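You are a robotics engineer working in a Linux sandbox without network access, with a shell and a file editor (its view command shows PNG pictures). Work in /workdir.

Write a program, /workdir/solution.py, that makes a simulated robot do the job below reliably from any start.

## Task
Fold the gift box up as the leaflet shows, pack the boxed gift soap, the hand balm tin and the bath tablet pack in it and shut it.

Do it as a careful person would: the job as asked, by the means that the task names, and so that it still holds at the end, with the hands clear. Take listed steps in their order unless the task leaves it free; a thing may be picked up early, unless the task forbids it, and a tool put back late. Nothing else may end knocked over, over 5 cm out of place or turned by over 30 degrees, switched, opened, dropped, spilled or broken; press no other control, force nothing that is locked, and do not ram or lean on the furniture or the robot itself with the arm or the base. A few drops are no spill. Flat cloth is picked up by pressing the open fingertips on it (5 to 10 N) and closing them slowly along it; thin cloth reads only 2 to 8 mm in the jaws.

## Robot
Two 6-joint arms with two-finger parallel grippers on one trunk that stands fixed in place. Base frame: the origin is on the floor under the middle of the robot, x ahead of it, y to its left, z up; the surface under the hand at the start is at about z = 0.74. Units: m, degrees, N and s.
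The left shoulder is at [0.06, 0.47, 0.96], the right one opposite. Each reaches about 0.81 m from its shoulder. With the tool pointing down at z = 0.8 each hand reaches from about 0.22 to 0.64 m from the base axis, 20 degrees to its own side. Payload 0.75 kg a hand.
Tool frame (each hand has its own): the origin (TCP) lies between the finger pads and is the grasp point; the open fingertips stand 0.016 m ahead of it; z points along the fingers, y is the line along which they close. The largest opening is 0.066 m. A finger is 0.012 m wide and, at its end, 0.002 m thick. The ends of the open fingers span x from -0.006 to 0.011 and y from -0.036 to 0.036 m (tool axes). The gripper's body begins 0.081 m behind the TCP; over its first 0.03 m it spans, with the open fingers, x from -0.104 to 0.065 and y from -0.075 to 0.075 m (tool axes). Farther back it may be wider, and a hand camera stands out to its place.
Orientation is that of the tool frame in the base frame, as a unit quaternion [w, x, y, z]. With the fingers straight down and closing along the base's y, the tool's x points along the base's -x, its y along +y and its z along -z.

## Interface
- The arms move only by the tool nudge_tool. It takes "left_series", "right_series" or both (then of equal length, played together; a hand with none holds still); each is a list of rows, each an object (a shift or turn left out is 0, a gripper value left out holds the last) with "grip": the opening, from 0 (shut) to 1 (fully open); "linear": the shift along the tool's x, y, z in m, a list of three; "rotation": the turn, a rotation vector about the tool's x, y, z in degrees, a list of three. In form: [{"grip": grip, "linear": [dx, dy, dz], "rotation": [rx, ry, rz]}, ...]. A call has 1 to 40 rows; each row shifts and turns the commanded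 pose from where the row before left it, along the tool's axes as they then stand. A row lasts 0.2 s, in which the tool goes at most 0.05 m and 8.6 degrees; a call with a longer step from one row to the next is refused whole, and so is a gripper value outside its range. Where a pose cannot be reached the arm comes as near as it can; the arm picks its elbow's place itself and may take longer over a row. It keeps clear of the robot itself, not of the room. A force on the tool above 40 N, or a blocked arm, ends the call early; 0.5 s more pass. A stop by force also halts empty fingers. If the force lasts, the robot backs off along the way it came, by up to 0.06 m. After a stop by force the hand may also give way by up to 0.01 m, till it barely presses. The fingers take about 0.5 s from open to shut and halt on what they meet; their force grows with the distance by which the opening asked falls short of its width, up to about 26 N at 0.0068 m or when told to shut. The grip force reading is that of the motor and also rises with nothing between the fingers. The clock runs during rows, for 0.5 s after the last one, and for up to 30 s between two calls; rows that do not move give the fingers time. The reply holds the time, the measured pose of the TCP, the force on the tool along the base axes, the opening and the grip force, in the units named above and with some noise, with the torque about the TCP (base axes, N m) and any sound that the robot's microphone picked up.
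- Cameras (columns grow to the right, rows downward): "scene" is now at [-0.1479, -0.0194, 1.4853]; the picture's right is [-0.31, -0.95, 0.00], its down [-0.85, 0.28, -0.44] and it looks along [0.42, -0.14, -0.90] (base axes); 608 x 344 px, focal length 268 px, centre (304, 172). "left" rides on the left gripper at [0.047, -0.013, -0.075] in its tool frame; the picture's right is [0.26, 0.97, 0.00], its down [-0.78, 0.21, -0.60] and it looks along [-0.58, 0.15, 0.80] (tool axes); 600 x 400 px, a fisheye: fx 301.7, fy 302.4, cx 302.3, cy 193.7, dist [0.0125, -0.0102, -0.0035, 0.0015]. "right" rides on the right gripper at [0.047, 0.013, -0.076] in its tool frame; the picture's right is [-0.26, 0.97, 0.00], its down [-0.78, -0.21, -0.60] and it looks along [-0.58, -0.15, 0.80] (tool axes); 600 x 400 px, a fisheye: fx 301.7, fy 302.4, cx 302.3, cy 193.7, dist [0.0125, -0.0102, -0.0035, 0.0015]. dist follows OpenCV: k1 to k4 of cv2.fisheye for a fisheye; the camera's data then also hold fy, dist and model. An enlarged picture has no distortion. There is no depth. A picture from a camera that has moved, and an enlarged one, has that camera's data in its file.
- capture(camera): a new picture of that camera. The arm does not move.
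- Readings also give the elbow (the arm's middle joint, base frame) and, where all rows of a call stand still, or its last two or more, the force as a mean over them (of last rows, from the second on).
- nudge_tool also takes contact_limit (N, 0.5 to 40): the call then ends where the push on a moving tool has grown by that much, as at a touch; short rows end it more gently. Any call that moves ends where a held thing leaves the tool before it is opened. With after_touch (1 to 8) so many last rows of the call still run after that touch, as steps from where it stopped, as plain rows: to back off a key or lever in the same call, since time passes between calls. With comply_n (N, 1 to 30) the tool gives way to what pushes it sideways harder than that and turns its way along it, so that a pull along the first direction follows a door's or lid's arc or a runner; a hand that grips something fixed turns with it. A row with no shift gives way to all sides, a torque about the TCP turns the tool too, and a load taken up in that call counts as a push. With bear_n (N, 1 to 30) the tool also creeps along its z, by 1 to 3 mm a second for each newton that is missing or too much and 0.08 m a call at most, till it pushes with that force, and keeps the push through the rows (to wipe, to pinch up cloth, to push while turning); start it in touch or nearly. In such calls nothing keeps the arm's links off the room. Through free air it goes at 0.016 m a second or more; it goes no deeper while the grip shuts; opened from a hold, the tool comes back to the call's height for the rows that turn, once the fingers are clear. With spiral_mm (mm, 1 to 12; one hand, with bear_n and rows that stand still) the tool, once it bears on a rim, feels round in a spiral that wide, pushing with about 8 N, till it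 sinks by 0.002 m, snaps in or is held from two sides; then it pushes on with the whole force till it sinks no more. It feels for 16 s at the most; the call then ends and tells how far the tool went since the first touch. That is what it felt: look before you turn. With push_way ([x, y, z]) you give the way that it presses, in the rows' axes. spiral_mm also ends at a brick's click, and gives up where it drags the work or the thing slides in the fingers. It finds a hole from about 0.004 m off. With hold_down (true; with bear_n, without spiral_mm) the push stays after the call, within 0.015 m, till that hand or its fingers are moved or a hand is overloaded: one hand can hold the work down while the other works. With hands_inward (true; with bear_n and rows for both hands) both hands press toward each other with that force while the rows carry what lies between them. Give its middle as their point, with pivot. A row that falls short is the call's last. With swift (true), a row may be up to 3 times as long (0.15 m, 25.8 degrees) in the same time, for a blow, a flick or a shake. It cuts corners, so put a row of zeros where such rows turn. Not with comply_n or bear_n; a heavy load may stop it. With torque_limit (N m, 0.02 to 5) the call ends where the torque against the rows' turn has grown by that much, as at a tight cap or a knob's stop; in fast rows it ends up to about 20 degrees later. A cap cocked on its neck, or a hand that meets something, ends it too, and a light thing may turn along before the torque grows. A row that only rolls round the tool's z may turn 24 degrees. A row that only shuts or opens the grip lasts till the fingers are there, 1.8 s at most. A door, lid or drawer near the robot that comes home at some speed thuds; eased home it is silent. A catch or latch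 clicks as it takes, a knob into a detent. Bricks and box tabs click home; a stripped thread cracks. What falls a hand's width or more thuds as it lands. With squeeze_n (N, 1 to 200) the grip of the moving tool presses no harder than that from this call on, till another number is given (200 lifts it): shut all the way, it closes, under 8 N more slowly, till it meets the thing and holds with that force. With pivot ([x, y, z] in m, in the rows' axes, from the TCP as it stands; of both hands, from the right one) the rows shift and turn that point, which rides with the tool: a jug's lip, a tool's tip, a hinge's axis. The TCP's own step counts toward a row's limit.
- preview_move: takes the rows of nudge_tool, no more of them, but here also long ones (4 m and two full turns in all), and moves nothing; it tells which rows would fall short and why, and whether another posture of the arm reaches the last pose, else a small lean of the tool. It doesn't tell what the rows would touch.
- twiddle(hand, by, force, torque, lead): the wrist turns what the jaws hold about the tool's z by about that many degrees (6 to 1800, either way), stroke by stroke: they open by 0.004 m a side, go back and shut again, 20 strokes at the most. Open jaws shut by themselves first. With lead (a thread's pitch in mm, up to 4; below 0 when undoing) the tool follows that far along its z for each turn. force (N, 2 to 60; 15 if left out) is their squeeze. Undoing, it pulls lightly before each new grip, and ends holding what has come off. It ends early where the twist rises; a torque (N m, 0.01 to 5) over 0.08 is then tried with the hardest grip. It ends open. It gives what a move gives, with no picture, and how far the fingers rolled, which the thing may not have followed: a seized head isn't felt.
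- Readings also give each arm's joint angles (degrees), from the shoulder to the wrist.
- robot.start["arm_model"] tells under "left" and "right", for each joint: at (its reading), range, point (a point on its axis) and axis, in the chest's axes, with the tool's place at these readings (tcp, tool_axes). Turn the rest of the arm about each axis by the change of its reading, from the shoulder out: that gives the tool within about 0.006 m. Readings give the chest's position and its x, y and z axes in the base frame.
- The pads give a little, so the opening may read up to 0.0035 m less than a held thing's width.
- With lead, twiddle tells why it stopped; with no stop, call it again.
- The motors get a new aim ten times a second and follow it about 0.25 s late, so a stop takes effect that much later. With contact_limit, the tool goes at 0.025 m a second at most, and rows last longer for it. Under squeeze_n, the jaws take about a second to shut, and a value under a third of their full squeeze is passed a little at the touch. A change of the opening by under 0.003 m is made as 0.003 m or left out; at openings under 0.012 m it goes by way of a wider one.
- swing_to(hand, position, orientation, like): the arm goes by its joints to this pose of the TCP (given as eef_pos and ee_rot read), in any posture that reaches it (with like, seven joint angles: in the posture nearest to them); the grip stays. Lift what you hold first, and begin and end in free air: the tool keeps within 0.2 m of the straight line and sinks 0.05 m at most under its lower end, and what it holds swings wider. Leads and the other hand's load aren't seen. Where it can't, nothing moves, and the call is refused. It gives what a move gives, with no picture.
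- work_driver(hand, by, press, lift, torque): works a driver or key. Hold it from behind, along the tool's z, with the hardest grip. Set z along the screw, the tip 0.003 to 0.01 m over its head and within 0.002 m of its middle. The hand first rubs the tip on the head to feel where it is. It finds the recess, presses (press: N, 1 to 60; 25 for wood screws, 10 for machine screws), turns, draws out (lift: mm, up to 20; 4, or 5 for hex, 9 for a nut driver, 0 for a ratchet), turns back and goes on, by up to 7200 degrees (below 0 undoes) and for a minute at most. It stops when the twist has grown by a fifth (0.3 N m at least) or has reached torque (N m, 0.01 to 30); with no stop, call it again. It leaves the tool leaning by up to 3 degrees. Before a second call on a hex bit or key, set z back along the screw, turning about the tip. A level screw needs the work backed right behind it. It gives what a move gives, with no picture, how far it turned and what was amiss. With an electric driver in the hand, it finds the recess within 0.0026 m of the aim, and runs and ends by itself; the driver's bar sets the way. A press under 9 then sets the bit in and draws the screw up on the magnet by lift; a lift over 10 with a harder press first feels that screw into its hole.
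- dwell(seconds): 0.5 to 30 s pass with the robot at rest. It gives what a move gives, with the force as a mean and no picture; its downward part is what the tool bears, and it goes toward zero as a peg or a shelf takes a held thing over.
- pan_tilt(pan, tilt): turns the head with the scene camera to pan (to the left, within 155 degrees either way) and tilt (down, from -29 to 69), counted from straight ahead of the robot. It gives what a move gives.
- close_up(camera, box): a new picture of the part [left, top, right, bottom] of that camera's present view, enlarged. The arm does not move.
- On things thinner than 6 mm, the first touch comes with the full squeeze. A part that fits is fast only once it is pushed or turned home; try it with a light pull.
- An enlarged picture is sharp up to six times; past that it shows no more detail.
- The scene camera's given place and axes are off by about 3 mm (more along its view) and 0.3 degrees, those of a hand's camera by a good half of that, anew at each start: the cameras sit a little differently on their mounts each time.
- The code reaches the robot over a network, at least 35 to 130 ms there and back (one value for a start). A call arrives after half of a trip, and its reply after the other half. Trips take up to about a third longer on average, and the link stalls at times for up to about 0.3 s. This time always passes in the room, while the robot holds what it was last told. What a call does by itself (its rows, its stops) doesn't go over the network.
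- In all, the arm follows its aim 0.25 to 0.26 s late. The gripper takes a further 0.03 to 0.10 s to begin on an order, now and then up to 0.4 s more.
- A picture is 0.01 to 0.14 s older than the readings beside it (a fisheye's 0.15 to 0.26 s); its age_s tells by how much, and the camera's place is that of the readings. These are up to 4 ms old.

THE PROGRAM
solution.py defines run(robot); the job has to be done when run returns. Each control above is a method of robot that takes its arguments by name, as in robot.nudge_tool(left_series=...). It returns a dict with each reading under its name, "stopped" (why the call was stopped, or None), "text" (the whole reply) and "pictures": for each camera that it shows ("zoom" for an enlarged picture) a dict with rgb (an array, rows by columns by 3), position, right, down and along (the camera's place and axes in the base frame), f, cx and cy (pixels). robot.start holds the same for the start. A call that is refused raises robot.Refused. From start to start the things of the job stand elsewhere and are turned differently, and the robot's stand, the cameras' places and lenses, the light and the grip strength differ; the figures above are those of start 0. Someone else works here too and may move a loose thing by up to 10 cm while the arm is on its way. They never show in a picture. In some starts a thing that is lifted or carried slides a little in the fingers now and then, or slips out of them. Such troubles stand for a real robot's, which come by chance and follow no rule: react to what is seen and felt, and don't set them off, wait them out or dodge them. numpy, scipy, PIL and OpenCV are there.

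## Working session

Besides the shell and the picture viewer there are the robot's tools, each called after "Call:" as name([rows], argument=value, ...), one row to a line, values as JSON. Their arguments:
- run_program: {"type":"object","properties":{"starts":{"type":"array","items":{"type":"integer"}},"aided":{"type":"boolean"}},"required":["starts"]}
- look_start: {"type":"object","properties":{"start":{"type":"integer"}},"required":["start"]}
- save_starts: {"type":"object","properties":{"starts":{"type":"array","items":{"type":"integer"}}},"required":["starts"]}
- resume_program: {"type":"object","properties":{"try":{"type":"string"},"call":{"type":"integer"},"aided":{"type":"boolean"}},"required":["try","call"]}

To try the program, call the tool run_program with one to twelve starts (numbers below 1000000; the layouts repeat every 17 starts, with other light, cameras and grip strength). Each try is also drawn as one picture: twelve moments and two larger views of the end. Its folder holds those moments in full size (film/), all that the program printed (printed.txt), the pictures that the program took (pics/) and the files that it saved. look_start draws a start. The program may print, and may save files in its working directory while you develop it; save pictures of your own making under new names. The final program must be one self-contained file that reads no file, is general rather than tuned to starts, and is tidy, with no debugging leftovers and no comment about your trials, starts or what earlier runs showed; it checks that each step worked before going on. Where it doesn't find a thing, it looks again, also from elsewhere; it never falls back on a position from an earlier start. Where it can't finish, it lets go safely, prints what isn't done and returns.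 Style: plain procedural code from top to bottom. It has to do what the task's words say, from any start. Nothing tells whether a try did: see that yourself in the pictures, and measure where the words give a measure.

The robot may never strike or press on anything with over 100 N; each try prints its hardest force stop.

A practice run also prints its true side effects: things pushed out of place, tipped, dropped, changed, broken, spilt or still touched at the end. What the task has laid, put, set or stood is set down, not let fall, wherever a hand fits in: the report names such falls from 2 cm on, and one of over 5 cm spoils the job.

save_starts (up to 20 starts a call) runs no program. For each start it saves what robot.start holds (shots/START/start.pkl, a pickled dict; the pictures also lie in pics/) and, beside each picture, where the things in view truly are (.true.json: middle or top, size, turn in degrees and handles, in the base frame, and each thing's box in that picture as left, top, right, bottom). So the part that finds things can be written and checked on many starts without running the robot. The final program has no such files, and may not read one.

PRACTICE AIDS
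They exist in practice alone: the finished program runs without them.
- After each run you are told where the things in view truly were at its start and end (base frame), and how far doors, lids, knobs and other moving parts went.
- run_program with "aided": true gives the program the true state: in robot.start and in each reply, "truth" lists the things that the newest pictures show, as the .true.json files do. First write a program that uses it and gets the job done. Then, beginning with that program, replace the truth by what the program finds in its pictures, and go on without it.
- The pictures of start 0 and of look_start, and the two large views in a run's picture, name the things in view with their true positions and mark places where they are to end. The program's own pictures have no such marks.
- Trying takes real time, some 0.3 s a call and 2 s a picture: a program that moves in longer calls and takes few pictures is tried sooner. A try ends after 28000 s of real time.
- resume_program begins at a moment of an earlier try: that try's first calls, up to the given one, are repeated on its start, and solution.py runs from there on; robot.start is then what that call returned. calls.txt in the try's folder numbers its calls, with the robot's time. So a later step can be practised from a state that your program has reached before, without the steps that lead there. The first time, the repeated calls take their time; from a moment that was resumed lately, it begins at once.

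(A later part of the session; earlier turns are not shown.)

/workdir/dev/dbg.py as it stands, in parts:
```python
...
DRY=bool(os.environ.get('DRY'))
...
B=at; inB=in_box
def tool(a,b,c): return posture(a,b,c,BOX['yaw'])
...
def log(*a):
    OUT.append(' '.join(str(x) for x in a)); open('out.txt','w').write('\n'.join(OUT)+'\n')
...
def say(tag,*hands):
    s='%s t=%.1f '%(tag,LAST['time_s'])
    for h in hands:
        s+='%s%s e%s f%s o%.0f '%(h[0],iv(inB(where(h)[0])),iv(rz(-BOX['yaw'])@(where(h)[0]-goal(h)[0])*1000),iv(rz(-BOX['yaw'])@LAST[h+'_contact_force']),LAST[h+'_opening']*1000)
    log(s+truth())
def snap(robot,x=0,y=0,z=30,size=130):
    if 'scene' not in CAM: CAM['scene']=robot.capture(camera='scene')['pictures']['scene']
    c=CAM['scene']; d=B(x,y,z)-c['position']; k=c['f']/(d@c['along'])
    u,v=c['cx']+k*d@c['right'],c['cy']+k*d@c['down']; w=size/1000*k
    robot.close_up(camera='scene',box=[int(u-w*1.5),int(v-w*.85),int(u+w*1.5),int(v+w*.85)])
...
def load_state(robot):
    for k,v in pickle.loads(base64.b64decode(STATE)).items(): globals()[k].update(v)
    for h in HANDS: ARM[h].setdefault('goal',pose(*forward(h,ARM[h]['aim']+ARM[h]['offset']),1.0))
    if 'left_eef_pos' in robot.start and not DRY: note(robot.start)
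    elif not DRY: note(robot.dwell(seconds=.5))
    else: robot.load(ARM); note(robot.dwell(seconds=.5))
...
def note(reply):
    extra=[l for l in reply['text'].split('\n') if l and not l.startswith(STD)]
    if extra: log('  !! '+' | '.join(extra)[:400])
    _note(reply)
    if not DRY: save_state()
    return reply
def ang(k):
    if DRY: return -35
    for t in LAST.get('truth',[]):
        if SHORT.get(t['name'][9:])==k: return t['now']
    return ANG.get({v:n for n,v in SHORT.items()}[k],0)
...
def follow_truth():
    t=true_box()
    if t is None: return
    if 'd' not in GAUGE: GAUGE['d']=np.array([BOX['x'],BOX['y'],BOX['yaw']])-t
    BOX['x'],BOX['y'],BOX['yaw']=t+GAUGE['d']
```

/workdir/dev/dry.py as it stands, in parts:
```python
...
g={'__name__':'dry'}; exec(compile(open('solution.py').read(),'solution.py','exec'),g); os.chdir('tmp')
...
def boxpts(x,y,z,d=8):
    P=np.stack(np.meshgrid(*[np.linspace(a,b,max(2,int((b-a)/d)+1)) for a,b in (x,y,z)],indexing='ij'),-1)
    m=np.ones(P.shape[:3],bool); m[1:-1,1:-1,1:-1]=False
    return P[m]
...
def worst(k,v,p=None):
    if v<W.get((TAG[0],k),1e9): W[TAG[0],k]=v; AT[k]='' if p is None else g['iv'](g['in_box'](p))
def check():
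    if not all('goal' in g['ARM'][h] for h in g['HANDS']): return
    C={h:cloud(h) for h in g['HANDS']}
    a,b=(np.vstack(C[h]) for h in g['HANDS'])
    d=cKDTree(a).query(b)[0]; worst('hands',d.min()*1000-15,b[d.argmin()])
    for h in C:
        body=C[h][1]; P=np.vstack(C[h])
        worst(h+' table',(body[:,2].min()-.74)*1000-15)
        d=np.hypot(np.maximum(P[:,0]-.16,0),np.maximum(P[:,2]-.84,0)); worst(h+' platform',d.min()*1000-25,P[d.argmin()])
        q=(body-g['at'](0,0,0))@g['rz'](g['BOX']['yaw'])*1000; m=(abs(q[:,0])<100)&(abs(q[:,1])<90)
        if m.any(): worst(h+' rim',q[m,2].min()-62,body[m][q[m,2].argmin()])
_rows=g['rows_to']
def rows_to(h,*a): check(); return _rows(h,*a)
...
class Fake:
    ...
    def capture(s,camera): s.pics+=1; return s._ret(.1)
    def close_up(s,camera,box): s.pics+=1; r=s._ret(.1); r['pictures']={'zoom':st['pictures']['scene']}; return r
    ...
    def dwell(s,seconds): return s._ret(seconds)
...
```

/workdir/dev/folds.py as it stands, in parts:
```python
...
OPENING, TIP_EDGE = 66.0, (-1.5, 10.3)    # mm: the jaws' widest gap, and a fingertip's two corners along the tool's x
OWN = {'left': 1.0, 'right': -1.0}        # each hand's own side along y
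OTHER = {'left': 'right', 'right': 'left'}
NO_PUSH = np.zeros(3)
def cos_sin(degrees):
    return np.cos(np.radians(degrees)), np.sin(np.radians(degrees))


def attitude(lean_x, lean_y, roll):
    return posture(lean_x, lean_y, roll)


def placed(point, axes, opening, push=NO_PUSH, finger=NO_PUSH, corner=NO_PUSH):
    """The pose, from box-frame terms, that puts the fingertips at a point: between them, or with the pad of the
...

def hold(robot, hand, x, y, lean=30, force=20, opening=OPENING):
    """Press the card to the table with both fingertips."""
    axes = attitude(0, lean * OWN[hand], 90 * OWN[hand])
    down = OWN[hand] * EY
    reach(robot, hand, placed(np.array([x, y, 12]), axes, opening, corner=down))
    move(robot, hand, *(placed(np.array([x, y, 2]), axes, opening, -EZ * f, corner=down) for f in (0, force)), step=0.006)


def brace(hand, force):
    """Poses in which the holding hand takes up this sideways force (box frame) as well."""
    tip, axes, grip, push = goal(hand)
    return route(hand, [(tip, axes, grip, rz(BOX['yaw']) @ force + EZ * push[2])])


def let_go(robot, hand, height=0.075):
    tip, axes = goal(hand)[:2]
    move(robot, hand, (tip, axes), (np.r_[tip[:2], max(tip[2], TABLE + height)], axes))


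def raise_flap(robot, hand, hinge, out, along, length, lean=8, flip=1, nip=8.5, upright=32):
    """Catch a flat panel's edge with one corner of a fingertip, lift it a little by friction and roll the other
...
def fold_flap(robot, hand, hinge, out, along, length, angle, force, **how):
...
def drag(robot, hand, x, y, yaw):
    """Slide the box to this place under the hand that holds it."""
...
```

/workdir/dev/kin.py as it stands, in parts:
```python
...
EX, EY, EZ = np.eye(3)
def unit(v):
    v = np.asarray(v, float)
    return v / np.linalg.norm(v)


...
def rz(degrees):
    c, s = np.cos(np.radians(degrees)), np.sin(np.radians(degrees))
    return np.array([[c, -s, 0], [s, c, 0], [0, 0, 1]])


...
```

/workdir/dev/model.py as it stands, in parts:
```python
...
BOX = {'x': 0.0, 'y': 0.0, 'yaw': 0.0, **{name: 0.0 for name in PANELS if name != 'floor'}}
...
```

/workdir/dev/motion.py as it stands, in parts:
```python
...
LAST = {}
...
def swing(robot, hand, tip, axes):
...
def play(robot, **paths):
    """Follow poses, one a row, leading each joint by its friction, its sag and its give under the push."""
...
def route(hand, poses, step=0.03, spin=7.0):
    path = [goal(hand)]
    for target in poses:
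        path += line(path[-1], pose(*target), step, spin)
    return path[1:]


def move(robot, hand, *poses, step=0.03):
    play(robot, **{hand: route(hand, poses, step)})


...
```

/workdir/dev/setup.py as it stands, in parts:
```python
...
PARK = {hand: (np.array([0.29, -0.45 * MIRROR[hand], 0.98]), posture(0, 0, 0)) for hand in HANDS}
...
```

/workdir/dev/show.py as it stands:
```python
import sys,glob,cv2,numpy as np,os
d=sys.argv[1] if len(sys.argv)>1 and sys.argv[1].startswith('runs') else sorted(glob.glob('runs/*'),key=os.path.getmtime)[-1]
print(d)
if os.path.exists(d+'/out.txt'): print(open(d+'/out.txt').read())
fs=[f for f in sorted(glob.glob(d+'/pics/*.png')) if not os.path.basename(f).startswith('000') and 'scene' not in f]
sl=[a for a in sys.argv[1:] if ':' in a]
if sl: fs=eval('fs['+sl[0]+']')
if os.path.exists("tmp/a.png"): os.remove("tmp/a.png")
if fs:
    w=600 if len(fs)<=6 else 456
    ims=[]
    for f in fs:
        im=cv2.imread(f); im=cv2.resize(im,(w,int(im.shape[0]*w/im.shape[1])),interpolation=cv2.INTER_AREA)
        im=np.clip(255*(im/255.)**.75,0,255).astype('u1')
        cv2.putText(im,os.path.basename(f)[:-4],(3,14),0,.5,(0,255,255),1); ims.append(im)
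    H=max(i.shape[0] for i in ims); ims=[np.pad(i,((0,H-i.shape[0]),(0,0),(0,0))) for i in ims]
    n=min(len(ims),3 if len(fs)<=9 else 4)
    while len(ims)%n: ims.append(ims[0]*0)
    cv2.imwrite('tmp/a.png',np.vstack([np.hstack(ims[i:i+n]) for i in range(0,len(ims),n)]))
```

```bash
cd /workdir && cat > dev/e9.py <<'P'
def run(robot):
    load_state(robot); follow_truth(); hand='right'; x=-45
    def top(y, z, push=NO_PUSH):
        return placed(np.array([x, y, z]), attitude(0, 0, 0), 0, push)
    move(robot,hand,top(-77,75),top(-77,66),top(-77,66)); say('over',hand)
    for f in (3,6,10,15,20):
        move(robot,hand,top(-77,56,-f*EZ),step=.004); say('press %d'%f,hand)
    note(robot.dwell(seconds=1)); say('dwell',hand)
    move(robot,hand,top(-77,56),top(-77,80)); say('free',hand)
    move(robot,hand,top(-150,100)); say('free',hand)
    snap(robot)
P
./mk e9 038 280.6
```

```text
resume 038_start9 call ['140'] 280.6
dry ok: calls 11 pictures 1 time 10
```

Call:
resume_program(try="038_start9", call=140, aided=true)

```text
start 9: the program ran to its end; ended at 291 s after 10 calls; force stops 0; side effects: gift is still touched; picture: runs/039_start9/film.png
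truly, at the start (base frame, m): gift box middle [0.376, 0.08, 0.741], turned 3.0 degrees; boxed gift soap middle [0.308, -0.243, 0.751], turned 0.0 degrees; gift box inside top [0.376, 0.082, 0.743], turned 3.0 degrees; hand balm tin middle [0.596, -0.162, 0.75], turned -147.0 degrees; bath tablet pack middle [0.437, -0.194, 0.75], turned 147.0 degrees; gift box inner wall middle [0.386, -0.087, 0.741], turned to -0.0 degrees (shut 90.0, open 0.0); gift box left side middle [0.263, 0.073, 0.741], turned to -0.0 degrees (shut 90.0, open 0.0); gift box left front ear middle [0.27, -0.034, 0.741], turned to -0.0 degrees (shut 90.0, open 0.0); gift box wall top middle [0.384, -0.058, 0.741], turned to -0.0 degrees (shut 90.0, open 0.0); gift box left back ear middle [0.257, 0.181, 0.741], turned to 0.0 degrees (shut 90.0, open 0.0); gift box front wall middle [0.383, -0.028, 0.741], turned to -0.0 degrees (shut 90.0, open 0.0); gift box back wall middle [0.37, 0.188, 0.741], turned to -0.0 degrees (shut 90.0, open 0.0); gift box right front ear middle [0.495, -0.021, 0.741], turned to -0.0 degrees (shut 90.0, open 0.0); gift box right side middle [0.489, 0.087, 0.741], turned to -0.0 degrees (shut 90.0, open 0.0); gift box left lid wing middle [0.262, 0.288, 0.741], turned to 0.0 degrees (shut 90.0, open 0.0); gift box right back ear middle [0.483, 0.194, 0.741], turned to 0.0 degrees (shut 90.0, open 0.0)
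truly, at the end (base frame, m): gift box middle [0.391, 0.043, 0.741], turned 1.0 degrees; boxed gift soap middle [0.308, -0.243, 0.751], turned 0.0 degrees; gift box inside top [0.391, 0.044, 0.743], turned 1.0 degrees; hand balm tin middle [0.596, -0.162, 0.75], turned -147.0 degrees; bath tablet pack middle [0.437, -0.194, 0.75], turned 147.0 degrees; gift box right side middle [0.478, 0.045, 0.768], turned to 89.9 degrees (shut 90.0, open 0.0); gift box right back ear middle [0.447, 0.125, 0.768], turned to 84.4 degrees (shut 90.0, open 0.0); gift box back wall middle [0.389, 0.151, 0.742], turned to 0.0 degrees (shut 90.0, open 0.0); gift box wall top middle [0.393, -0.036, 0.796], turned to 69.6 degrees (shut 90.0, open 0.0); gift box inner wall middle [0.393, -0.032, 0.771], turned to 108.6 degrees (shut 90.0, open 0.0); gift box left back ear middle [0.333, 0.121, 0.767], turned to 86.5 degrees (shut 90.0, open 0.0); gift box front wall middle [0.393, -0.039, 0.768], turned to 89.8 degrees (shut 90.0, open 0.0); gift box left side middle [0.306, 0.041, 0.768], turned to 91.4 degrees (shut 90.0, open 0.0); gift box lid middle [0.387, 0.254, 0.742], turned to -0.1 degrees (shut 90.0, open 0.0); gift box right lid wing middle [0.489, 0.259, 0.742], turned to 0.0 degrees (shut 90.0, open 0.0); gift box left lid wing middle [0.284, 0.255, 0.742], turned to 0.0 degrees (shut 90.0, open 0.0)
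truly, parts that move: gift box inner wall turns from 90 (shut) to 0 (open) degrees: -0 at the start, -0 to 109.5 on the way, 108.6 at the end; gift box left side turns from 90 (shut) to 0 (open) degrees: -0 at the start, -0 to 91.4 on the way, 91.4 at the end; gift box left front ear turns from 90 (shut) to 0 (open) degrees: -0 at the start, -0 to 89.6 on the way, 89.6 at the end; gift box wall top turns from 90 (shut) to 0 (open) degrees: -0 at the start, -0 to 97 on the way, 69.6 at the end; gift box left back ear turns from 90 (shut) to 0 (open) degrees: 0 at the start, 0 to 86.5 on the way, 86.5 at the end; gift box front wall turns from 90 (shut) to 0 (open) degrees: -0 at the start, -0 to 90 on the way, 89.8 at the end; gift box back wall turns from 90 (shut) to 0 (open) degrees: -0 at the start, -0 to 0.1 on the way, 0 at the end; gift box right front ear turns from 90 (shut) to 0 (open) degrees: -0 at the start, -0 to -0 on the way, -0 at the end
```

```bash
cd /workdir && python3 dev/show.py
```

```text
runs/039_start9
over t=281.8 r(-41,-77,63) e(0,0,-3) f(-3,-5,1) o0 T=70
press 3 t=283.0 r(-41,-77,58) e(0,0,2) f(-5,-5,10) o0 
press 6 t=284.0 r(-41,-77,58) e(0,0,2) f(-3,-4,12) o0 
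press 10 t=284.8 r(-41,-77,58) e(0,0,2) f(2,5,17) o0 
press 15 t=285.6 r(-41,-77,58) e(0,0,2) f(2,3,20) o0 
press 20 t=286.4 r(-41,-77,58) e(0,0,2) f(-2,-1,24) o0 I=109
dwell t=288.0 r(-41,-77,58) e(0,0,2) f(-1,-1,24) o0 
free t=289.6 r(-41,-79,77) e(0,-2,-3) f(-1,0,-5) o0 
free t=290.8 r(-39,-150,100) e(2,0,0) f(6,8,-2) o0 
```

```bash
cd /workdir && cat > dev/e8.py <<'P'
def run(robot):
    load_state(robot); follow_truth(); hand='right'; x=-45
    def outer(y, z, lean, opening, push=NO_PUSH):
        return placed(np.array([x, y, z]), attitude(0, -lean, 0), opening, push, finger=-EY)
    move(robot,hand,outer(-84,20,0,30),outer(-84,6,0,32),step=.005); say('low',hand)
    for o in (24,16,12,8,0):
        move(robot,hand,outer(-83.5,6,0,o),outer(-83.5,6,0,o)); say('squeeze %d gf %.0f'%(o,LAST['right_grasp_force']),hand)
        log([l for l in LAST['text'].split('\n')][12:], LAST.get('sound'))
    log(list(LAST))
    for f in (5,10,15):
        move(robot,hand,outer(-83.5,5,0,0,-f*EZ)); say('down %d'%f,hand)
    note(robot.dwell(seconds=2)); say('dwell gf %.0f'%LAST['right_grasp_force'],hand)
    move(robot,hand,outer(-92,6,0,34),outer(-92,6,0,34),outer(-92,75,0,34),outer(-160,100,0,34)); say('free',hand)
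    let_go(robot,'left',.09)
    swing(robot,'left',B(0,20,90),tool(0,30,90))
    robot.capture(camera='left')
    swing(robot,'left',B(20,0,70),tool(0,30,90))
    note(robot.dwell(seconds=.5))
    robot.capture(camera='left'); robot.close_up(camera='left',box=[150,50,450,250])
    swing(robot,'left',*PARK['left'])
    snap(robot,0,-70,10,70); say('end')
P
./mk e8 037 270.7
```

```text
resume 037_start9 call ['134'] 270.7
  NEAR before low {'hands': '-3(-11,8,124)'}
  NEAR before squeeze 24 gf 0 {'hands': '-3(-11,4,115)'}
  NEAR before squeeze 16 gf 0 {'hands': '-3(-11,-8,105)'}
  NEAR before squeeze 12 gf 0 {'hands': '-3(-11,-2,105)'}
  NEAR before squeeze 8 gf 0 {'hands': '-3(-11,-4,115)'}
  NEAR before squeeze 0 gf 0 {'hands': '-3(-11,-8,105)'}
  NEAR before down 5 {'hands': '-3(-11,-8,104)'}
  NEAR before down 10 {'hands': '-3(-11,-8,104)'}
  NEAR before down 15 {'hands': '-3(-11,-8,104)'}
  NEAR before free {'hands': '-3(-11,1,128)'}
dry ok: calls 21 pictures 4 time 22
```

Call:
resume_program(try="037_start9", call=134, aided=true)

```text
start 9: the program ran to its end; ended at 294 s after 20 calls; force stops 0; side effects: none; picture: runs/040_start9/film.png
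truly, at the start (base frame, m): gift box middle [0.376, 0.08, 0.741], turned 3.0 degrees; boxed gift soap middle [0.308, -0.243, 0.751], turned 0.0 degrees; gift box inside top [0.376, 0.082, 0.743], turned 3.0 degrees; hand balm tin middle [0.596, -0.162, 0.75], turned -147.0 degrees; bath tablet pack middle [0.437, -0.194, 0.75], turned 147.0 degrees; gift box inner wall middle [0.386, -0.087, 0.741], turned to -0.0 degrees (shut 90.0, open 0.0); gift box left side middle [0.263, 0.073, 0.741], turned to -0.0 degrees (shut 90.0, open 0.0); gift box left front ear middle [0.27, -0.034, 0.741], turned to -0.0 degrees (shut 90.0, open 0.0); gift box wall top middle [0.384, -0.058, 0.741], turned to -0.0 degrees (shut 90.0, open 0.0); gift box left back ear middle [0.257, 0.181, 0.741], turned to 0.0 degrees (shut 90.0, open 0.0); gift box front wall middle [0.383, -0.028, 0.741], turned to -0.0 degrees (shut 90.0, open 0.0); gift box back wall middle [0.37, 0.188, 0.741], turned to -0.0 degrees (shut 90.0, open 0.0); gift box right front ear middle [0.495, -0.021, 0.741], turned to -0.0 degrees (shut 90.0, open 0.0); gift box right side middle [0.489, 0.087, 0.741], turned to -0.0 degrees (shut 90.0, open 0.0); gift box left lid wing middle [0.262, 0.288, 0.741], turned to 0.0 degrees (shut 90.0, open 0.0); gift box right back ear middle [0.483, 0.194, 0.741], turned to 0.0 degrees (shut 90.0, open 0.0)
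truly, at the end (base frame, m): gift box middle [0.392, 0.042, 0.742], turned 1.0 degrees; boxed gift soap middle [0.308, -0.243, 0.751], turned 0.0 degrees; gift box inside top [0.392, 0.044, 0.743], turned 1.0 degrees; hand balm tin middle [0.596, -0.162, 0.75], turned -147.0 degrees; bath tablet pack middle [0.437, -0.194, 0.75], turned 147.0 degrees; gift box wall top middle [0.393, -0.036, 0.795], turned to 77.0 degrees (shut 90.0, open 0.0); gift box front wall middle [0.393, -0.039, 0.768], turned to 89.6 degrees (shut 90.0, open 0.0); gift box inner wall middle [0.393, -0.032, 0.77], turned to 102.0 degrees (shut 90.0, open 0.0); gift box right front ear middle [0.451, -0.035, 0.768], turned to 89.6 degrees (shut 90.0, open 0.0); gift box left side middle [0.306, 0.041, 0.768], turned to 91.4 degrees (shut 90.0, open 0.0); gift box right side middle [0.478, 0.044, 0.768], turned to 90.0 degrees (shut 90.0, open 0.0); gift box left back ear middle [0.333, 0.121, 0.767], turned to 86.5 degrees (shut 90.0, open 0.0); gift box right back ear middle [0.447, 0.125, 0.768], turned to 84.4 degrees (shut 90.0, open 0.0); gift box back wall middle [0.389, 0.151, 0.742], turned to 0.0 degrees (shut 90.0, open 0.0); gift box lid flap middle [0.385, 0.352, 0.742], turned to 0.0 degrees (shut 90.0, open 0.0); gift box left lid wing middle [0.285, 0.255, 0.742], turned to 0.0 degrees (shut 90.0, open 0.0)
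truly, parts that move: gift box inner wall turns from 90 (shut) to 0 (open) degrees: -0 at the start, -0 to 109.4 on the way, 102 at the end; gift box left side turns from 90 (shut) to 0 (open) degrees: -0 at the start, -0 to 91.4 on the way, 91.4 at the end; gift box left front ear turns from 90 (shut) to 0 (open) degrees: -0 at the start, -0 to 89.6 on the way, 89.6 at the end; gift box wall top turns from 90 (shut) to 0 (open) degrees: -0 at the start, -0 to 96.9 on the way, 77 at the end; gift box left back ear turns from 90 (shut) to 0 (open) degrees: 0 at the start, 0 to 86.5 on the way, 86.5 at the end; gift box front wall turns from 90 (shut) to 0 (open) degrees: -0 at the start, -0 to 90 on the way, 89.6 at the end; gift box back wall turns from 90 (shut) to 0 (open) degrees: -0 at the start, -0 to 0.1 on the way, 0 at the end; gift box right front ear turns from 90 (shut) to 0 (open) degrees: -0 at the start, -0 to 89.6 on the way, 89.6 at the end
```

```bash
cd /workdir && python3 dev/show.py
```

```text
runs/040_start9
low t=273.2 r(-35,-68,9) e(5,-1,3) f(-4,-10,4) o33 I=57 F=89 T=96 R=90
squeeze 24 gf 8 t=274.2 r(-35,-71,9) e(5,0,3) f(6,9,0) o26 I=63
['right_ft_torque: [-0.17, 0.0, -0.1]', 'right_opening: 0.0258', 'right_grasp_force: 7.5', 'right_joint angles: [56.4, 48.9, 0.0, 70.2, 0.5, 58.4, 51.2]', 'right_elbow: [0.2071, -0.2491, 1.1121]', "right joints allow a turn about the tool's z of: [120.0, -220.0]", 'chest position: [-0.0003, 0.0002, 0.96]', 'chest axes: [[1.0, 0.0, 0.0004], [0.0, 1.0, 0.0], [-0.0004, 0.0, 1.0]]', 'head pan, tilt: [8.1, 51.9]'] None
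squeeze 16 gf 17 t=275.2 r(-35,-73,9) e(5,2,3) f(4,7,-2) o22 I=76 T=88
['right_ft_torque: [0.44, -0.16, -0.06]', 'right_opening: 0.0224', 'right_grasp_force: 16.9', 'right_joint angles: [56.3, 48.4, 0.0, 71.3, 0.5, 57.5, 51.1]', 'right_elbow: [0.2059, -0.25, 1.115]', "right joints allow a turn about the tool's z of: [120.0, -220.0]", 'chest position: [-0.0003, 0.0002, 0.96]', 'chest axes: [[1.0, 0.0, 0.0003], [0.0, 1.0, 0.0], [-0.0003, 0.0, 1.0]]', 'head pan, tilt: [8.1, 51.9]'] None
squeeze 12 gf 18 t=276.4 r(-35,-75,9) e(5,2,3) f(7,9,-1) o17 I=93 T=76
['right_ft_torque: [0.18, -0.03, -0.06]', 'right_opening: 0.0173', 'right_grasp_force: 17.6', 'right_joint angles: [56.2, 48.2, 0.0, 71.7, 0.5, 57.6, 51.0]', 'right_elbow: [0.2069, -0.251, 1.1159]', "right joints allow a turn about the tool's z of: [120.0, -220.0]", 'chest position: [-0.0003, 0.0002, 0.96]', 'chest axes: [[1.0, 0.0, 0.0003], [0.0, 1.0, 0.0], [-0.0003, 0.0, 1.0]]', 'head pan, tilt: [8.1, 51.9]'] None
squeeze 8 gf 15 t=277.9 r(-35,-80,9) e(5,-1,3) f(7,10,0) o8 F=90 I=109 T=71
['right_ft_torque: [-0.09, 0.12, 0.06]', 'right_opening: 0.0085', 'right_grasp_force: 14.9', 'right_joint angles: [56.0, 47.7, 0.0, 72.6, 0.3, 57.4, 50.9]', 'right_elbow: [0.207, -0.2531, 1.1179]', "right joints allow a turn about the tool's z of: [120.0, -220.0]", 'chest position: [-0.0003, 0.0002, 0.96]', 'chest axes: [[1.0, 0.0, 0.0004], [0.0, 1.0, 0.0], [-0.0004, 0.0, 1.0]]', 'head pan, tilt: [8.1, 51.9]'] None
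squeeze 0 gf 14 t=278.9 r(-35,-80,9) e(5,3,3) f(9,12,-2) o8 
['right_ft_torque: [-0.12, 0.11, -0.06]', 'right_opening: 0.0085', 'right_grasp_force: 14.0', 'right_joint angles: [56.0, 47.3, 0.0, 73.5, 0.3, 56.3, 50.9]', 'right_elbow: [0.206, -0.2539, 1.12]', "right joints allow a turn about the tool's z of: [120.0, -220.0]", 'chest position: [-0.0003, 0.0003, 0.96]', 'chest axes: [[1.0, 0.0, 0.0003], [0.0, 1.0, -0.0001], [-0.0003, 0.0001, 1.0]]', 'head pan, tilt: [8.1, 51.9]'] None
['stopped', 'text', 'time_s', 'left_eef_pos', 'left_ee_rot', 'left_contact_force', 'left_ft_torque', 'left_opening', 'left_grasp_force', 'left_joint angles', 'left_elbow', 'right_eef_pos', 'right_ee_rot', 'right_contact_force', 'right_ft_torque', 'right_opening', 'right_grasp_force', 'right_joint angles', 'right_elbow', "right joints allow a turn about the tool's z of", 'chest position', 'chest axes', 'head pan, tilt', 'truth', 'pictures']
down 5 t=279.7 r(-36,-80,9) e(5,3,4) f(8,11,6) o8 
down 10 t=280.5 r(-36,-80,9) e(5,3,4) f(1,2,7) o8 I=108 T=72
down 15 t=281.3 r(-36,-80,9) e(5,3,4) f(8,12,12) o8 I=107 T=73
dwell gf 14 t=283.9 r(-36,-80,8) e(5,3,3) f(9,12,11) o8 I=104 T=76
free t=286.5 r(-38,-144,97) e(3,-1,-3) f(6,8,-2) o34 I=102
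end t=293.9 box=392,42,2 y1 t0
```

View /workdir/tmp/a.png

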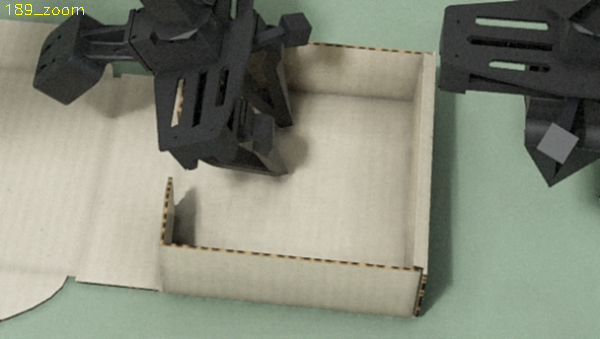

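```bash
cd /workdir && cat > dev/e9.py <<'P'
def run(robot):
    load_state(robot); follow_truth(); hand='right'; x=-30
    def top(y, z, push=NO_PUSH):
        return placed(np.array([x, y, z]), attitude(0, 0, 90), 20, push)
    move(robot,hand,top(-120,90),top(-76,75),top(-76,66)); say('over',hand)
    for f in (5,15,20,25,30,34):
        move(robot,hand,top(-76,56,-f*EZ),step=.004); note(robot.dwell(seconds=1)); say('press %d'%f,hand)
    note(robot.dwell(seconds=3)); say('dwell',hand)
    move(robot,hand,top(-77,56),top(-77,80)); say('free',hand)
    move(robot,hand,top(-150,100)); say('free',hand)
P
./mk e9 040 286.5
```

```text
resume 040_start9 call ['145'] 286.5
  NEAR before over {'hands': '-3(-7,43,171)'}
  NEAR before press 5 {'hands': '-6(-7,43,161)'}
  NEAR before press 15 {'hands': '-6(-7,43,161)'}
  NEAR before press 20 {'hands': '-6(-7,43,161)'}
  NEAR before press 25 {'hands': '-6(-7,43,161)'}
  NEAR before press 30 {'hands': '-6(-7,43,161)'}
  NEAR before press 34 {'hands': '-6(-7,43,161)'}
  NEAR before free {'hands': '-6(-7,43,161)'}
dry ok: calls 17 pictures 0 time 22
```

```bash
cd /workdir && sed -i 's/attitude(0, 0, 90), 20/attitude(0, -8, -90), 20/' dev/e9.py && ./mk e9 040 286.5
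```

```text
resume 040_start9 call ['145'] 286.5
dry ok: calls 17 pictures 0 time 22
```

Call:
resume_program(try="040_start9", call=145, aided=true)

```text
start 9: the program ran to its end; ended at 312 s after 16 calls; force stops 0; side effects: gift is still touched; picture: runs/041_start9/film.png
truly, at the start (base frame, m): gift box middle [0.376, 0.08, 0.741], turned 3.0 degrees; boxed gift soap middle [0.308, -0.243, 0.751], turned 0.0 degrees; gift box inside top [0.376, 0.082, 0.743], turned 3.0 degrees; hand balm tin middle [0.596, -0.162, 0.75], turned -147.0 degrees; bath tablet pack middle [0.437, -0.194, 0.75], turned 147.0 degrees; gift box inner wall middle [0.386, -0.087, 0.741], turned to -0.0 degrees (shut 90.0, open 0.0); gift box left side middle [0.263, 0.073, 0.741], turned to -0.0 degrees (shut 90.0, open 0.0); gift box left front ear middle [0.27, -0.034, 0.741], turned to -0.0 degrees (shut 90.0, open 0.0); gift box wall top middle [0.384, -0.058, 0.741], turned to -0.0 degrees (shut 90.0, open 0.0); gift box left back ear middle [0.257, 0.181, 0.741], turned to 0.0 degrees (shut 90.0, open 0.0); gift box front wall middle [0.383, -0.028, 0.741], turned to -0.0 degrees (shut 90.0, open 0.0); gift box back wall middle [0.37, 0.188, 0.741], turned to -0.0 degrees (shut 90.0, open 0.0); gift box right front ear middle [0.495, -0.021, 0.741], turned to -0.0 degrees (shut 90.0, open 0.0); gift box right side middle [0.489, 0.087, 0.741], turned to -0.0 degrees (shut 90.0, open 0.0); gift box left lid wing middle [0.262, 0.288, 0.741], turned to 0.0 degrees (shut 90.0, open 0.0); gift box right back ear middle [0.483, 0.194, 0.741], turned to 0.0 degrees (shut 90.0, open 0.0)
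truly, at the end (base frame, m): gift box middle [0.391, 0.043, 0.741], turned 1.0 degrees; boxed gift soap middle [0.308, -0.243, 0.751], turned 0.0 degrees; gift box inside top [0.391, 0.045, 0.743], turned 1.0 degrees; hand balm tin middle [0.596, -0.162, 0.75], turned -147.0 degrees; bath tablet pack middle [0.437, -0.194, 0.75], turned 147.0 degrees; gift box right side middle [0.478, 0.045, 0.768], turned to 89.9 degrees (shut 90.0, open 0.0); gift box right back ear middle [0.447, 0.125, 0.768], turned to 84.4 degrees (shut 90.0, open 0.0); gift box back wall middle [0.389, 0.151, 0.742], turned to 0.0 degrees (shut 90.0, open 0.0); gift box wall top middle [0.393, -0.036, 0.795], turned to 82.6 degrees (shut 90.0, open 0.0); gift box inner wall middle [0.393, -0.032, 0.769], turned to 96.6 degrees (shut 90.0, open 0.0); gift box left back ear middle [0.333, 0.122, 0.767], turned to 86.5 degrees (shut 90.0, open 0.0); gift box front wall middle [0.393, -0.039, 0.768], turned to 89.5 degrees (shut 90.0, open 0.0); gift box left side middle [0.306, 0.041, 0.768], turned to 91.4 degrees (shut 90.0, open 0.0); gift box lid middle [0.387, 0.254, 0.742], turned to -0.0 degrees (shut 90.0, open 0.0); gift box right lid wing middle [0.49, 0.26, 0.742], turned to 0.0 degrees (shut 90.0, open 0.0); gift box left lid wing middle [0.285, 0.255, 0.742], turned to 0.0 degrees (shut 90.0, open 0.0)
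truly, parts that move: gift box inner wall turns from 90 (shut) to 0 (open) degrees: -0 at the start, -0 to 109.4 on the way, 96.6 at the end; gift box left side turns from 90 (shut) to 0 (open) degrees: -0 at the start, -0 to 91.4 on the way, 91.4 at the end; gift box left front ear turns from 90 (shut) to 0 (open) degrees: -0 at the start, -0 to 90.1 on the way, 89.6 at the end; gift box wall top turns from 90 (shut) to 0 (open) degrees: -0 at the start, -0 to 96.9 on the way, 82.6 at the end; gift box left back ear turns from 90 (shut) to 0 (open) degrees: 0 at the start, 0 to 86.5 on the way, 86.5 at the end; gift box front wall turns from 90 (shut) to 0 (open) degrees: -0 at the start, -0 to 90.5 on the way, 89.5 at the end; gift box back wall turns from 90 (shut) to 0 (open) degrees: -0 at the start, -0 to 0.1 on the way, 0 at the end; gift box right front ear turns from 90 (shut) to 0 (open) degrees: -0 at the start, -0 to -0 on the way, -0 at the end
```

```bash
cd /workdir && python3 dev/show.py
```

```text
runs/041_start9
over t=290.2 r(-34,-84,61) e(-4,-4,-4) f(-5,-8,1) o20 I=102
  !! heard: click, click
press 5 t=293.0 r(-32,-82,56) e(-2,-2,1) f(0,-1,14) o19 T=81 I=98
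press 15 t=295.6 r(-32,-82,56) e(-2,-2,1) f(-2,-4,18) o19 
press 20 t=298.0 r(-32,-82,56) e(-2,-2,1) f(-5,-6,22) o19 
press 25 t=300.4 r(-32,-82,56) e(-2,-2,1) f(-1,-1,27) o19 
press 30 t=302.8 r(-32,-82,56) e(-2,-2,0) f(-4,-5,32) o19 
press 34 t=305.2 r(-32,-82,56) e(-2,-2,0) f(0,-2,36) o19 T=82 I=97
dwell t=308.8 r(-32,-82,56) e(-2,-2,0) f(-1,-1,37) o19 
free t=311.0 r(-30,-81,78) e(0,0,-1) f(0,-1,-4) o20 
free t=312.3 r(-29,-155,100) e(1,-1,1) f(6,7,-4) o20 
```

```bash
cd /workdir && cat > dev/e10.py <<'P'
def run(robot):
    load_state(robot); follow_truth(); hand='right'; x=-30
    def top(y, z, push=NO_PUSH):
        return placed(np.array([x, y, z]), attitude(0, 0, -90), 20, push)
    let_go(robot,'left',.09); swing(robot,'left',B(0,200,100),tool(0,0,0))
    move(robot,hand,top(-120,90),top(-71,75),top(-71,66)); say('over',hand)
    for f in (5,15,25):
        move(robot,hand,top(-71,56,-f*EZ),step=.004); say('press %d'%f,hand)
    move(robot,hand,top(-71,56),top(-71,80)); say('free',hand)
    hold(robot,'right',0,30,25,opening=50); say('hold','right')
    drag(robot,'right',.395,-.045,0); say('drag','right'); follow_truth()
    hold(robot,'right',40,150,opening=36); say('hold','right')
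    swing(robot,'left',B(-110,245,80),tool(-8,0,90))
    fold_flap(robot,'left',np.array([-82.1,255,0]),-EX,-EY,44.6,140,6,flip=1,upright=3)
    follow_truth()
    hold(robot,'right',-30,155,opening=50); say('hold','right')
    swing(robot,'left',B(110,235,80),tool(8,0,-90))
    fold_flap(robot,'left',np.array([82.1,235,0]),EX,EY,44.6,140,6,flip=-1,nip=10)
    follow_truth()
    hold(robot,'right',-20,180,opening=40); say('hold','right')
    swing(robot,'left',B(10,320,90),tool(0,8,0))
    fold_flap(robot,'left',np.array([0,288,0]),EY,EX,45,160,9,flip=1,upright=10)
    follow_truth()
    let_go(robot,'right'); snap(robot,0,200,20,150)
P
./mk e10 041 312.3
```

```text
resume 041_start9 call ['161'] 312.3
joints_for:169 < play:202 < move:236 < reach:587 < hold:594 < run:820 < <module>:74 Trouble('the right hand cannot reach [0.435, 0.106, 0.784] [ 51.3  69.9  27.1  21.   60.5 134.5]')
DRY FAILED
```

```bash
cd /workdir && python3 - <<'P'
s=open('dev/folds.py').read()
s=s.replace('''def hold(robot, hand, x, y, lean=30, force=20, opening=OPENING):
    """Press the card to the table with both fingertips."""
    axes = attitude(0, lean * OWN[hand], 90 * OWN[hand])
    down = OWN[hand] * EY
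''','''def hold(robot, hand, x, y, lean=30, force=20, opening=OPENING, heading=0):
    """Press the card to the table with both fingertips."""
    axes = rz(heading) @ attitude(0, lean * OWN[hand], 90 * OWN[hand])
    down = rz(heading) @ (OWN[hand] * EY)
''')
open('dev/folds.py','w').write(s)
s=open('dev/e10.py').read()
s=s.replace("'right',40,150,opening=36)","'right',25,150,33,opening=36,heading=-10)").replace("-30,155,opening=50)","-30,155,opening=50,heading=-15)").replace("-20,180,opening=40)","-30,180,35,opening=40,heading=-20)").replace(".395,-.045",".39,-.05")
open('dev/e10.py','w').write(s)
P
./mk e10 041 312.3
```

```text
resume 041_start9 call ['161'] 312.3
  NEAR before hold {'right rim': '-34(-24,4,28)'}
joints_for:169 < play:202 < move:236 < reach:587 < raise_flap:628 < fold_flap:642 < run:822 < <module>:74 Trouble('the left hand cannot reach [0.281, 0.194, 0.819] [ 54.7  12.  121.7  -8.1  42.4 178.2]')
DRY FAILED
```

```bash
cd /workdir && python3 - <<'P'
s=open('dev/dry.py').read()
old=s[s.index("        q=(body-g['at']"):s.index("_rows=")]
new='''        q=(body-g['at'](0,0,0))@g['rz'](g['BOX']['yaw'])*1000
        d=WALLS.query(q)[0]; worst(h+' rim',d.min()-10,body[d.argmin()])
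'''
s=s.replace(old,new)
s=s.replace("W={};","WALLS=cKDTree(np.vstack([boxpts((85,88),(-80,80),(0,54),4),boxpts((-88,-85),(-80,80),(0,54),4),boxpts((-88,88),(-83,-73),(0,56),4),boxpts((26,86),(77,84),(0,53),4),boxpts((-86,-26),(77,84),(0,53),4)]))\nW={};")
open('dev/dry.py','w').write(s)
P
sed -i 's/.39,-.05,0)/.385,-.05,-9)/' dev/e10.py; ./mk e10 041 312.3
```

```text
resume 041_start9 call ['161'] 312.3
  NEAR before hold {'right rim': '-2(-5,-86,64)'}
  NEAR before drag {'right rim': '-2(-5,-86,64)'}
  NEAR before hold {'right rim': '-2(86,65,62)'}
joints_for:169 < play:202 < move:236 < reach:587 < raise_flap:628 < fold_flap:642 < run:822 < <module>:75 Trouble('the left hand cannot reach [0.316, 0.207, 0.819] [ 47.9  13.4 119.6  -5.4  41.9 174.2]')
DRY FAILED
```

```bash
cd /workdir && sed -i 's/.385,-.05,-9)/.39,-.05,0)/; s/tool(-8,0,90)/tool(-8,0,-90)/' dev/e10.py; ./mk e10 041 312.3
```

```text
resume 041_start9 call ['161'] 312.3
  NEAR before bent {'hands': '-10(-56,123,127)', 'left rim': '-9(-75,84,52)', 'right rim': '-2(86,65,62)'}
  NEAR before free {'hands': '-10(-56,123,127)', 'right rim': '-2(86,65,62)'}
  NEAR before hold {'hands': '-14(-70,130,170)', 'right rim': '-9(-85,37,54)'}
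  NEAR before nipped -1.0 {'right rim': '-9(-85,37,49)'}
  NEAR before rolled {'right rim': '-9(-85,37,49)'}
  NEAR before bent {'right rim': '-9(-85,37,49)'}
  NEAR before free {'right rim': '-9(-85,37,49)'}
  NEAR before hold {'right rim': '-9(-88,61,38)'}
  NEAR before nipped -1.0 {'right rim': '-9(-88,61,38)'}
  NEAR before rolled {'right rim': '-9(-88,61,38)'}
  NEAR before bent {'hands': '-14(-6,163,129)', 'right rim': '-9(-88,61,38)'}
  NEAR before free {'hands': '-14(-6,163,129)', 'right rim': '-9(-88,61,38)'}
  NEAR before end {'right rim': '-9(-88,61,38)'}
dry ok: calls 59 pictures 1 time 112
```

```bash
cd /workdir && cat >> dev/folds.py <<'P'


def lid_ways(angle):
    """Along and square to a panel of the lid that points up from the table by this angle."""
    c, s = cos_sin(angle)
    return np.array([0, c, s]), np.array([0, -s, c])


def lid_hinge(back):
    return np.array([0, 81.6, 1.5]) + 52.9 * lid_ways(back)[0]


def raise_back(robot, hand, x=-10):
    """Lift the lid by its end till the back wall stands against the ears."""
    carry = raise_flap(robot, hand, np.array([x - 10, 81.6, 0]), EY, EX, 251.4, flip=1, nip=5, upright=0)
    way = [carry(a, max(0, 4 - a / 6), 1.0, 6 + a / 7) for a in np.arange(6, 103, 4)]
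    play(robot, **{hand: route(hand, way, 0.02), OTHER[hand]: brace(OTHER[hand], NO_PUSH)})
    say('back up', hand)
    note(robot.dwell(seconds=4))
    say('back held', hand)
    move(robot, hand, *(carry(a, 0, 0, 18) for a in np.arange(95, 44, -10)))
    say('back free', hand)
    let_go(robot, hand, 0.25)


def fold_wing(robot, hand, s, angle=128, seconds=4):
    """Pinch a wing of the standing lid and turn it inward about its hinge."""
    along, inward = lid_ways(BOX['back'] + BOX['lid'])
    root = lid_hinge(BOX['back']) + 82.1 * s * EX + 114 * along

    def pinch(a, opening, back=0.0):
        c, n = cos_sin(a)
        radial, normal = s * c * EX + n * inward, c * inward - s * n * EX
        z = -unit(along + radial * np.tan(np.radians(np.interp(a, [10, 90], [0, 35]))))
        y = -s * normal
        return placed(root + 30 * radial - back * z, np.c_[np.cross(y, z), y, z], opening)

    swing(robot, hand, *pinch(0, 40, 50)[:2])
    move(robot, hand, pinch(0, 40, 50), pinch(0, 40), pinch(0, 0), pinch(0, 0), pinch(0, 0))
    say('pinched', hand)
    for stop in (45, 90, angle):
        move(robot, hand, *(pinch(a, 0) for a in np.linspace(stop - 40, stop, 7)))
        say('wing %d' % stop, hand)
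    note(robot.dwell(seconds=seconds))
    move(robot, hand, *(pinch(a, 0) for a in np.arange(angle - 7, 0.6 * angle, -7)))
    say('wing back', hand)
    move(robot, hand, pinch(0.6 * angle, 24), pinch(0.6 * angle, 24), pinch(0.6 * angle, 24, 55))
    say('wing free', hand)


def fold_tuck(robot, hand, low=20, angle=135, seconds=4):
    """Pinch the lid's flap and turn it over, lowering the lid to make room for the wrist."""
    start = BOX['back'] + BOX['lid']

    def pinch(lid, a, opening, back=0.0):
        radial, normal = lid_ways(lid + a)
        point = lid_hinge(BOX['back'] + lid - start) + 153.5 * lid_ways(lid)[0] + (20 + back) * radial
        return placed(point, np.c_[-EX, -normal, -radial], opening)

    swing(robot, hand, *pinch(start, 0, 40, 45)[:2])
    move(robot, hand, pinch(start, 0, 40, 45), pinch(start, 0, 40), *[pinch(start, 0, 0)] * 3)
    say('pinched', hand)
    move(robot, hand, *(pinch(start + (low - start) * k, angle * k, 0) for k in np.linspace(0.05, 1, 20)))
    say('flap bent', hand)
    note(robot.dwell(seconds=seconds))
    rest = 0.6 * angle
    move(robot, hand, *(pinch(low + (start - low) * k, angle + (rest - angle) * k, 0) for k in np.linspace(0.1, 1, 10)))
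    say('flap back', hand)
    move(robot, hand, pinch(start, rest, 24), pinch(start, rest, 24), pinch(start, rest, 24, 45))
    say('flap free', hand)
P
cat > dev/e10.py <<'P'
def run(robot):
    load_state(robot); follow_truth(); hand='right'; x=-30
    def top(y, z, push=NO_PUSH):
        return placed(np.array([x, y, z]), attitude(0, 0, -90), 20, push)
    let_go(robot,'left',.09); swing(robot,'left',B(0,320,100),tool(0,8,0))
    move(robot,hand,top(-120,90),top(-71,75),top(-71,66)); say('over',hand)
    for f in (5,15,25):
        move(robot,hand,top(-71,56,-f*EZ),step=.004); say('press %d'%f,hand)
    move(robot,hand,top(-71,56),top(-71,80)); say('free',hand)
    hold(robot,'right',0,-10,15); say('hold','right')
    raise_back(robot,'left'); follow_truth(); snap(robot,0,150,80,170)
    BOX['back'],BOX['lid']=(52,3) if DRY else (ang('B'),ang('D'))
    fold_wing(robot,'left',1); follow_truth(); snap(robot,0,150,80,170)
    BOX['back'],BOX['lid']=(52,3) if DRY else (ang('B'),ang('D'))
    fold_wing(robot,'left',-1); follow_truth(); snap(robot,0,150,80,170)
    BOX['back'],BOX['lid']=(52,3) if DRY else (ang('B'),ang('D'))
    fold_tuck(robot,'left'); follow_truth(); snap(robot,0,150,80,170)
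P
./mk e10 041 312.3
```

```text
resume 041_start9 call ['161'] 312.3
  NEAR before back up {'hands': '-9(-8,-38,238)'}
joints_for:169 < swing:175 < fold_wing:782 < run:893 < <module>:75 Trouble('the left hand cannot reach [0.267, 0.249, 0.918] [ 25.4 -15.1 139.7  44.2  47.4 178.1]')
DRY FAILED
```

```bash
cd /workdir && sed -i 's/        y = -s \* normal/        y = -normal/' dev/folds.py && sed -i "s/hold(robot,'right',0,-10,15)/hold(robot,'right',0,-15,24)/" dev/e10.py && ./mk e10 041 312.3
```

```text
resume 041_start9 call ['161'] 312.3
dry ok: calls 44 pictures 4 time 92
```

Call:
resume_program(try="041_start9", call=161, aided=true)

```text
start 9: the program crashed; ended at 352 s after 20 calls; force stops 1, the hardest at 40 N; side effects: gift is still touched; picture: runs/042_start9/film.png
truly, at the start (base frame, m): gift box middle [0.376, 0.08, 0.741], turned 3.0 degrees; boxed gift soap middle [0.308, -0.243, 0.751], turned 0.0 degrees; gift box inside top [0.376, 0.082, 0.743], turned 3.0 degrees; hand balm tin middle [0.596, -0.162, 0.75], turned -147.0 degrees; bath tablet pack middle [0.437, -0.194, 0.75], turned 147.0 degrees; gift box inner wall middle [0.386, -0.087, 0.741], turned to -0.0 degrees (shut 90.0, open 0.0); gift box left side middle [0.263, 0.073, 0.741], turned to -0.0 degrees (shut 90.0, open 0.0); gift box left front ear middle [0.27, -0.034, 0.741], turned to -0.0 degrees (shut 90.0, open 0.0); gift box wall top middle [0.384, -0.058, 0.741], turned to -0.0 degrees (shut 90.0, open 0.0); gift box left back ear middle [0.257, 0.181, 0.741], turned to 0.0 degrees (shut 90.0, open 0.0); gift box front wall middle [0.383, -0.028, 0.741], turned to -0.0 degrees (shut 90.0, open 0.0); gift box back wall middle [0.37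, 0.188, 0.741], turned to -0.0 degrees (shut 90.0, open 0.0); gift box right front ear middle [0.495, -0.021, 0.741], turned to -0.0 degrees (shut 90.0, open 0.0); gift box right side middle [0.489, 0.087, 0.741], turned to -0.0 degrees (shut 90.0, open 0.0); gift box left lid wing middle [0.262, 0.288, 0.741], turned to 0.0 degrees (shut 90.0, open 0.0); gift box right back ear middle [0.483, 0.194, 0.741], turned to 0.0 degrees (shut 90.0, open 0.0)
truly, at the end (base frame, m): gift box middle [0.392, 0.043, 0.741], turned 1.0 degrees; boxed gift soap middle [0.308, -0.243, 0.751], turned 0.0 degrees; gift box inside top [0.392, 0.045, 0.743], turned 1.0 degrees; bath tablet pack middle [0.437, -0.194, 0.75], turned 147.0 degrees; gift box inner wall middle [0.394, -0.032, 0.768], turned to 85.0 degrees (shut 90.0, open 0.0); gift box front wall middle [0.394, -0.039, 0.768], turned to 89.5 degrees (shut 90.0, open 0.0); gift box wall top middle [0.394, -0.036, 0.794], turned to 94.2 degrees (shut 90.0, open 0.0); gift box right front ear middle [0.451, -0.034, 0.768], turned to 89.6 degrees (shut 90.0, open 0.0); gift box right lid wing middle [0.49, 0.257, 0.767], turned to 0.0 degrees (shut 90.0, open 0.0); gift box left side middle [0.307, 0.041, 0.768], turned to 91.2 degrees (shut 90.0, open 0.0); gift box right side middle [0.479, 0.045, 0.768], turned to 89.8 degrees (shut 90.0, open 0.0); gift box left back ear middle [0.334, 0.122, 0.767], turned to 86.7 degrees (shut 90.0, open 0.0); gift box right back ear middle [0.448, 0.125, 0.768], turned to 84.6 degrees (shut 90.0, open 0.0); gift box lid flap middle [0.386, 0.346, 0.793], turned to 1.0 degrees (shut 90.0, open 0.0); gift box back wall middle [0.39, 0.151, 0.743], turned to 4.2 degrees (shut 90.0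, open 0.0); gift box lid middle [0.388, 0.251, 0.766], turned to 11.4 degrees (shut 90.0, open 0.0)
truly, parts that move: gift box inner wall turns from 90 (shut) to 0 (open) degrees: -0 at the start, -0 to 102.1 on the way, 85 at the end; gift box left side turns from 90 (shut) to 0 (open) degrees: -0 at the start, -0 to 91.4 on the way, 91.2 at the end; gift box left front ear turns from 90 (shut) to 0 (open) degrees: -0 at the start, -0 to 90.1 on the way, 89.6 at the end; gift box wall top turns from 90 (shut) to 0 (open) degrees: -0 at the start, -0 to 94.3 on the way, 94.2 at the end; gift box left back ear turns from 90 (shut) to 0 (open) degrees: 0 at the start, 0 to 86.7 on the way, 86.7 at the end; gift box front wall turns from 90 (shut) to 0 (open) degrees: -0 at the start, -0 to 90.5 on the way, 89.5 at the end; gift box back wall turns from 90 (shut) to 0 (open) degrees: -0 at the start, -0.1 to 4.2 on the way, 4.2 at the end; gift box right front ear turns from 90 (shut) to 0 (open) degrees: -0 at the start, -0 to 90.1 on the way, 89.6 at the end
Traceback (most recent call last):
  File "solution.py", line 891, in run
    fold_wing(robot,'left',1); follow_truth(); snap(robot,0,150,80,170)
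    ~~~~~~~~~^^^^^^^^^^^^^^^^
  File "solution.py", line 783, in fold_wing
    move(robot, hand, pinch(0, 40, 50), pinch(0, 40), pinch(0, 0), pinch(0, 0), pinch(0, 0))
    ~~~~^^^^^^^^^^^^^^^^^^^^^^^^^^^^^^^^^^^^^^^^^^^^^^^^^^^^^^^^^^^^^^^^^^^^^^^^^^^^^^^^^^^^
  File "solution.py", line 236, in move
    play(robot, **{hand: route(hand, poses, step)})
    ~~~~^^^^^^^^^^^^^^^^^^^^^^^^^^^^^^^^^^^^^^^^^^^
  File "solution.py", line 216, in play
    raise Trouble(reply['stopped'])
<run_path>.Trouble: stopped in row 4 (left hand): the force on the tool passed its limit at 40 N (the readings are from after the stop); the commanded pose is now the measured one
```

```bash
cd /workdir && python3 dev/show.py
```

```text
runs/042_start9
over t=318.1 r(-34,-78,63) e(-4,-2,-3) f(-7,-10,0) o20 box=392,43,1 y1 t0
press 5 t=319.3 r(-32,-75,57) e(-2,0,1) f(1,1,12) o20 
press 15 t=320.3 r(-32,-75,56) e(-2,1,0) f(-1,-4,17) o20 T=90 I=89
press 25 t=321.3 r(-33,-75,55) e(-3,1,-1) f(4,4,25) o20 box=392,43,2 y1 t0 T=94 I=85
free t=323.1 r(-33,-75,79) e(-3,0,-1) f(0,0,-4) o20 box=391,41,2 y1 t0
hold t=326.7 r(-1,-14,4) e(-1,0,1) f(-4,-4,22) o65 box=392,43,1 y1 t0
nipped -1.4 t=331.6 l(-1,306,4) e(1,3,1) f(-7,8,11) o66 
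rolled t=334.2 l(-10,300,4) e(2,1,0) f(-6,8,3) o66 D=1
back up t=340.0 l(-14,0,232) e(-2,-2,0) f(-7,9,-3) o66 B=4 D=11
back held t=344.6 l(-13,-1,232) e(-2,-3,0) f(-6,9,-2) o66 
back free t=347.4 l(-11,229,167) e(0,2,1) f(0,0,3) o66 P=1
  !! stopped in row 4 (left hand): the force on the tool passed its limit at 40 N (the readings are from after the stop); the commanded pose is now the measured one
```

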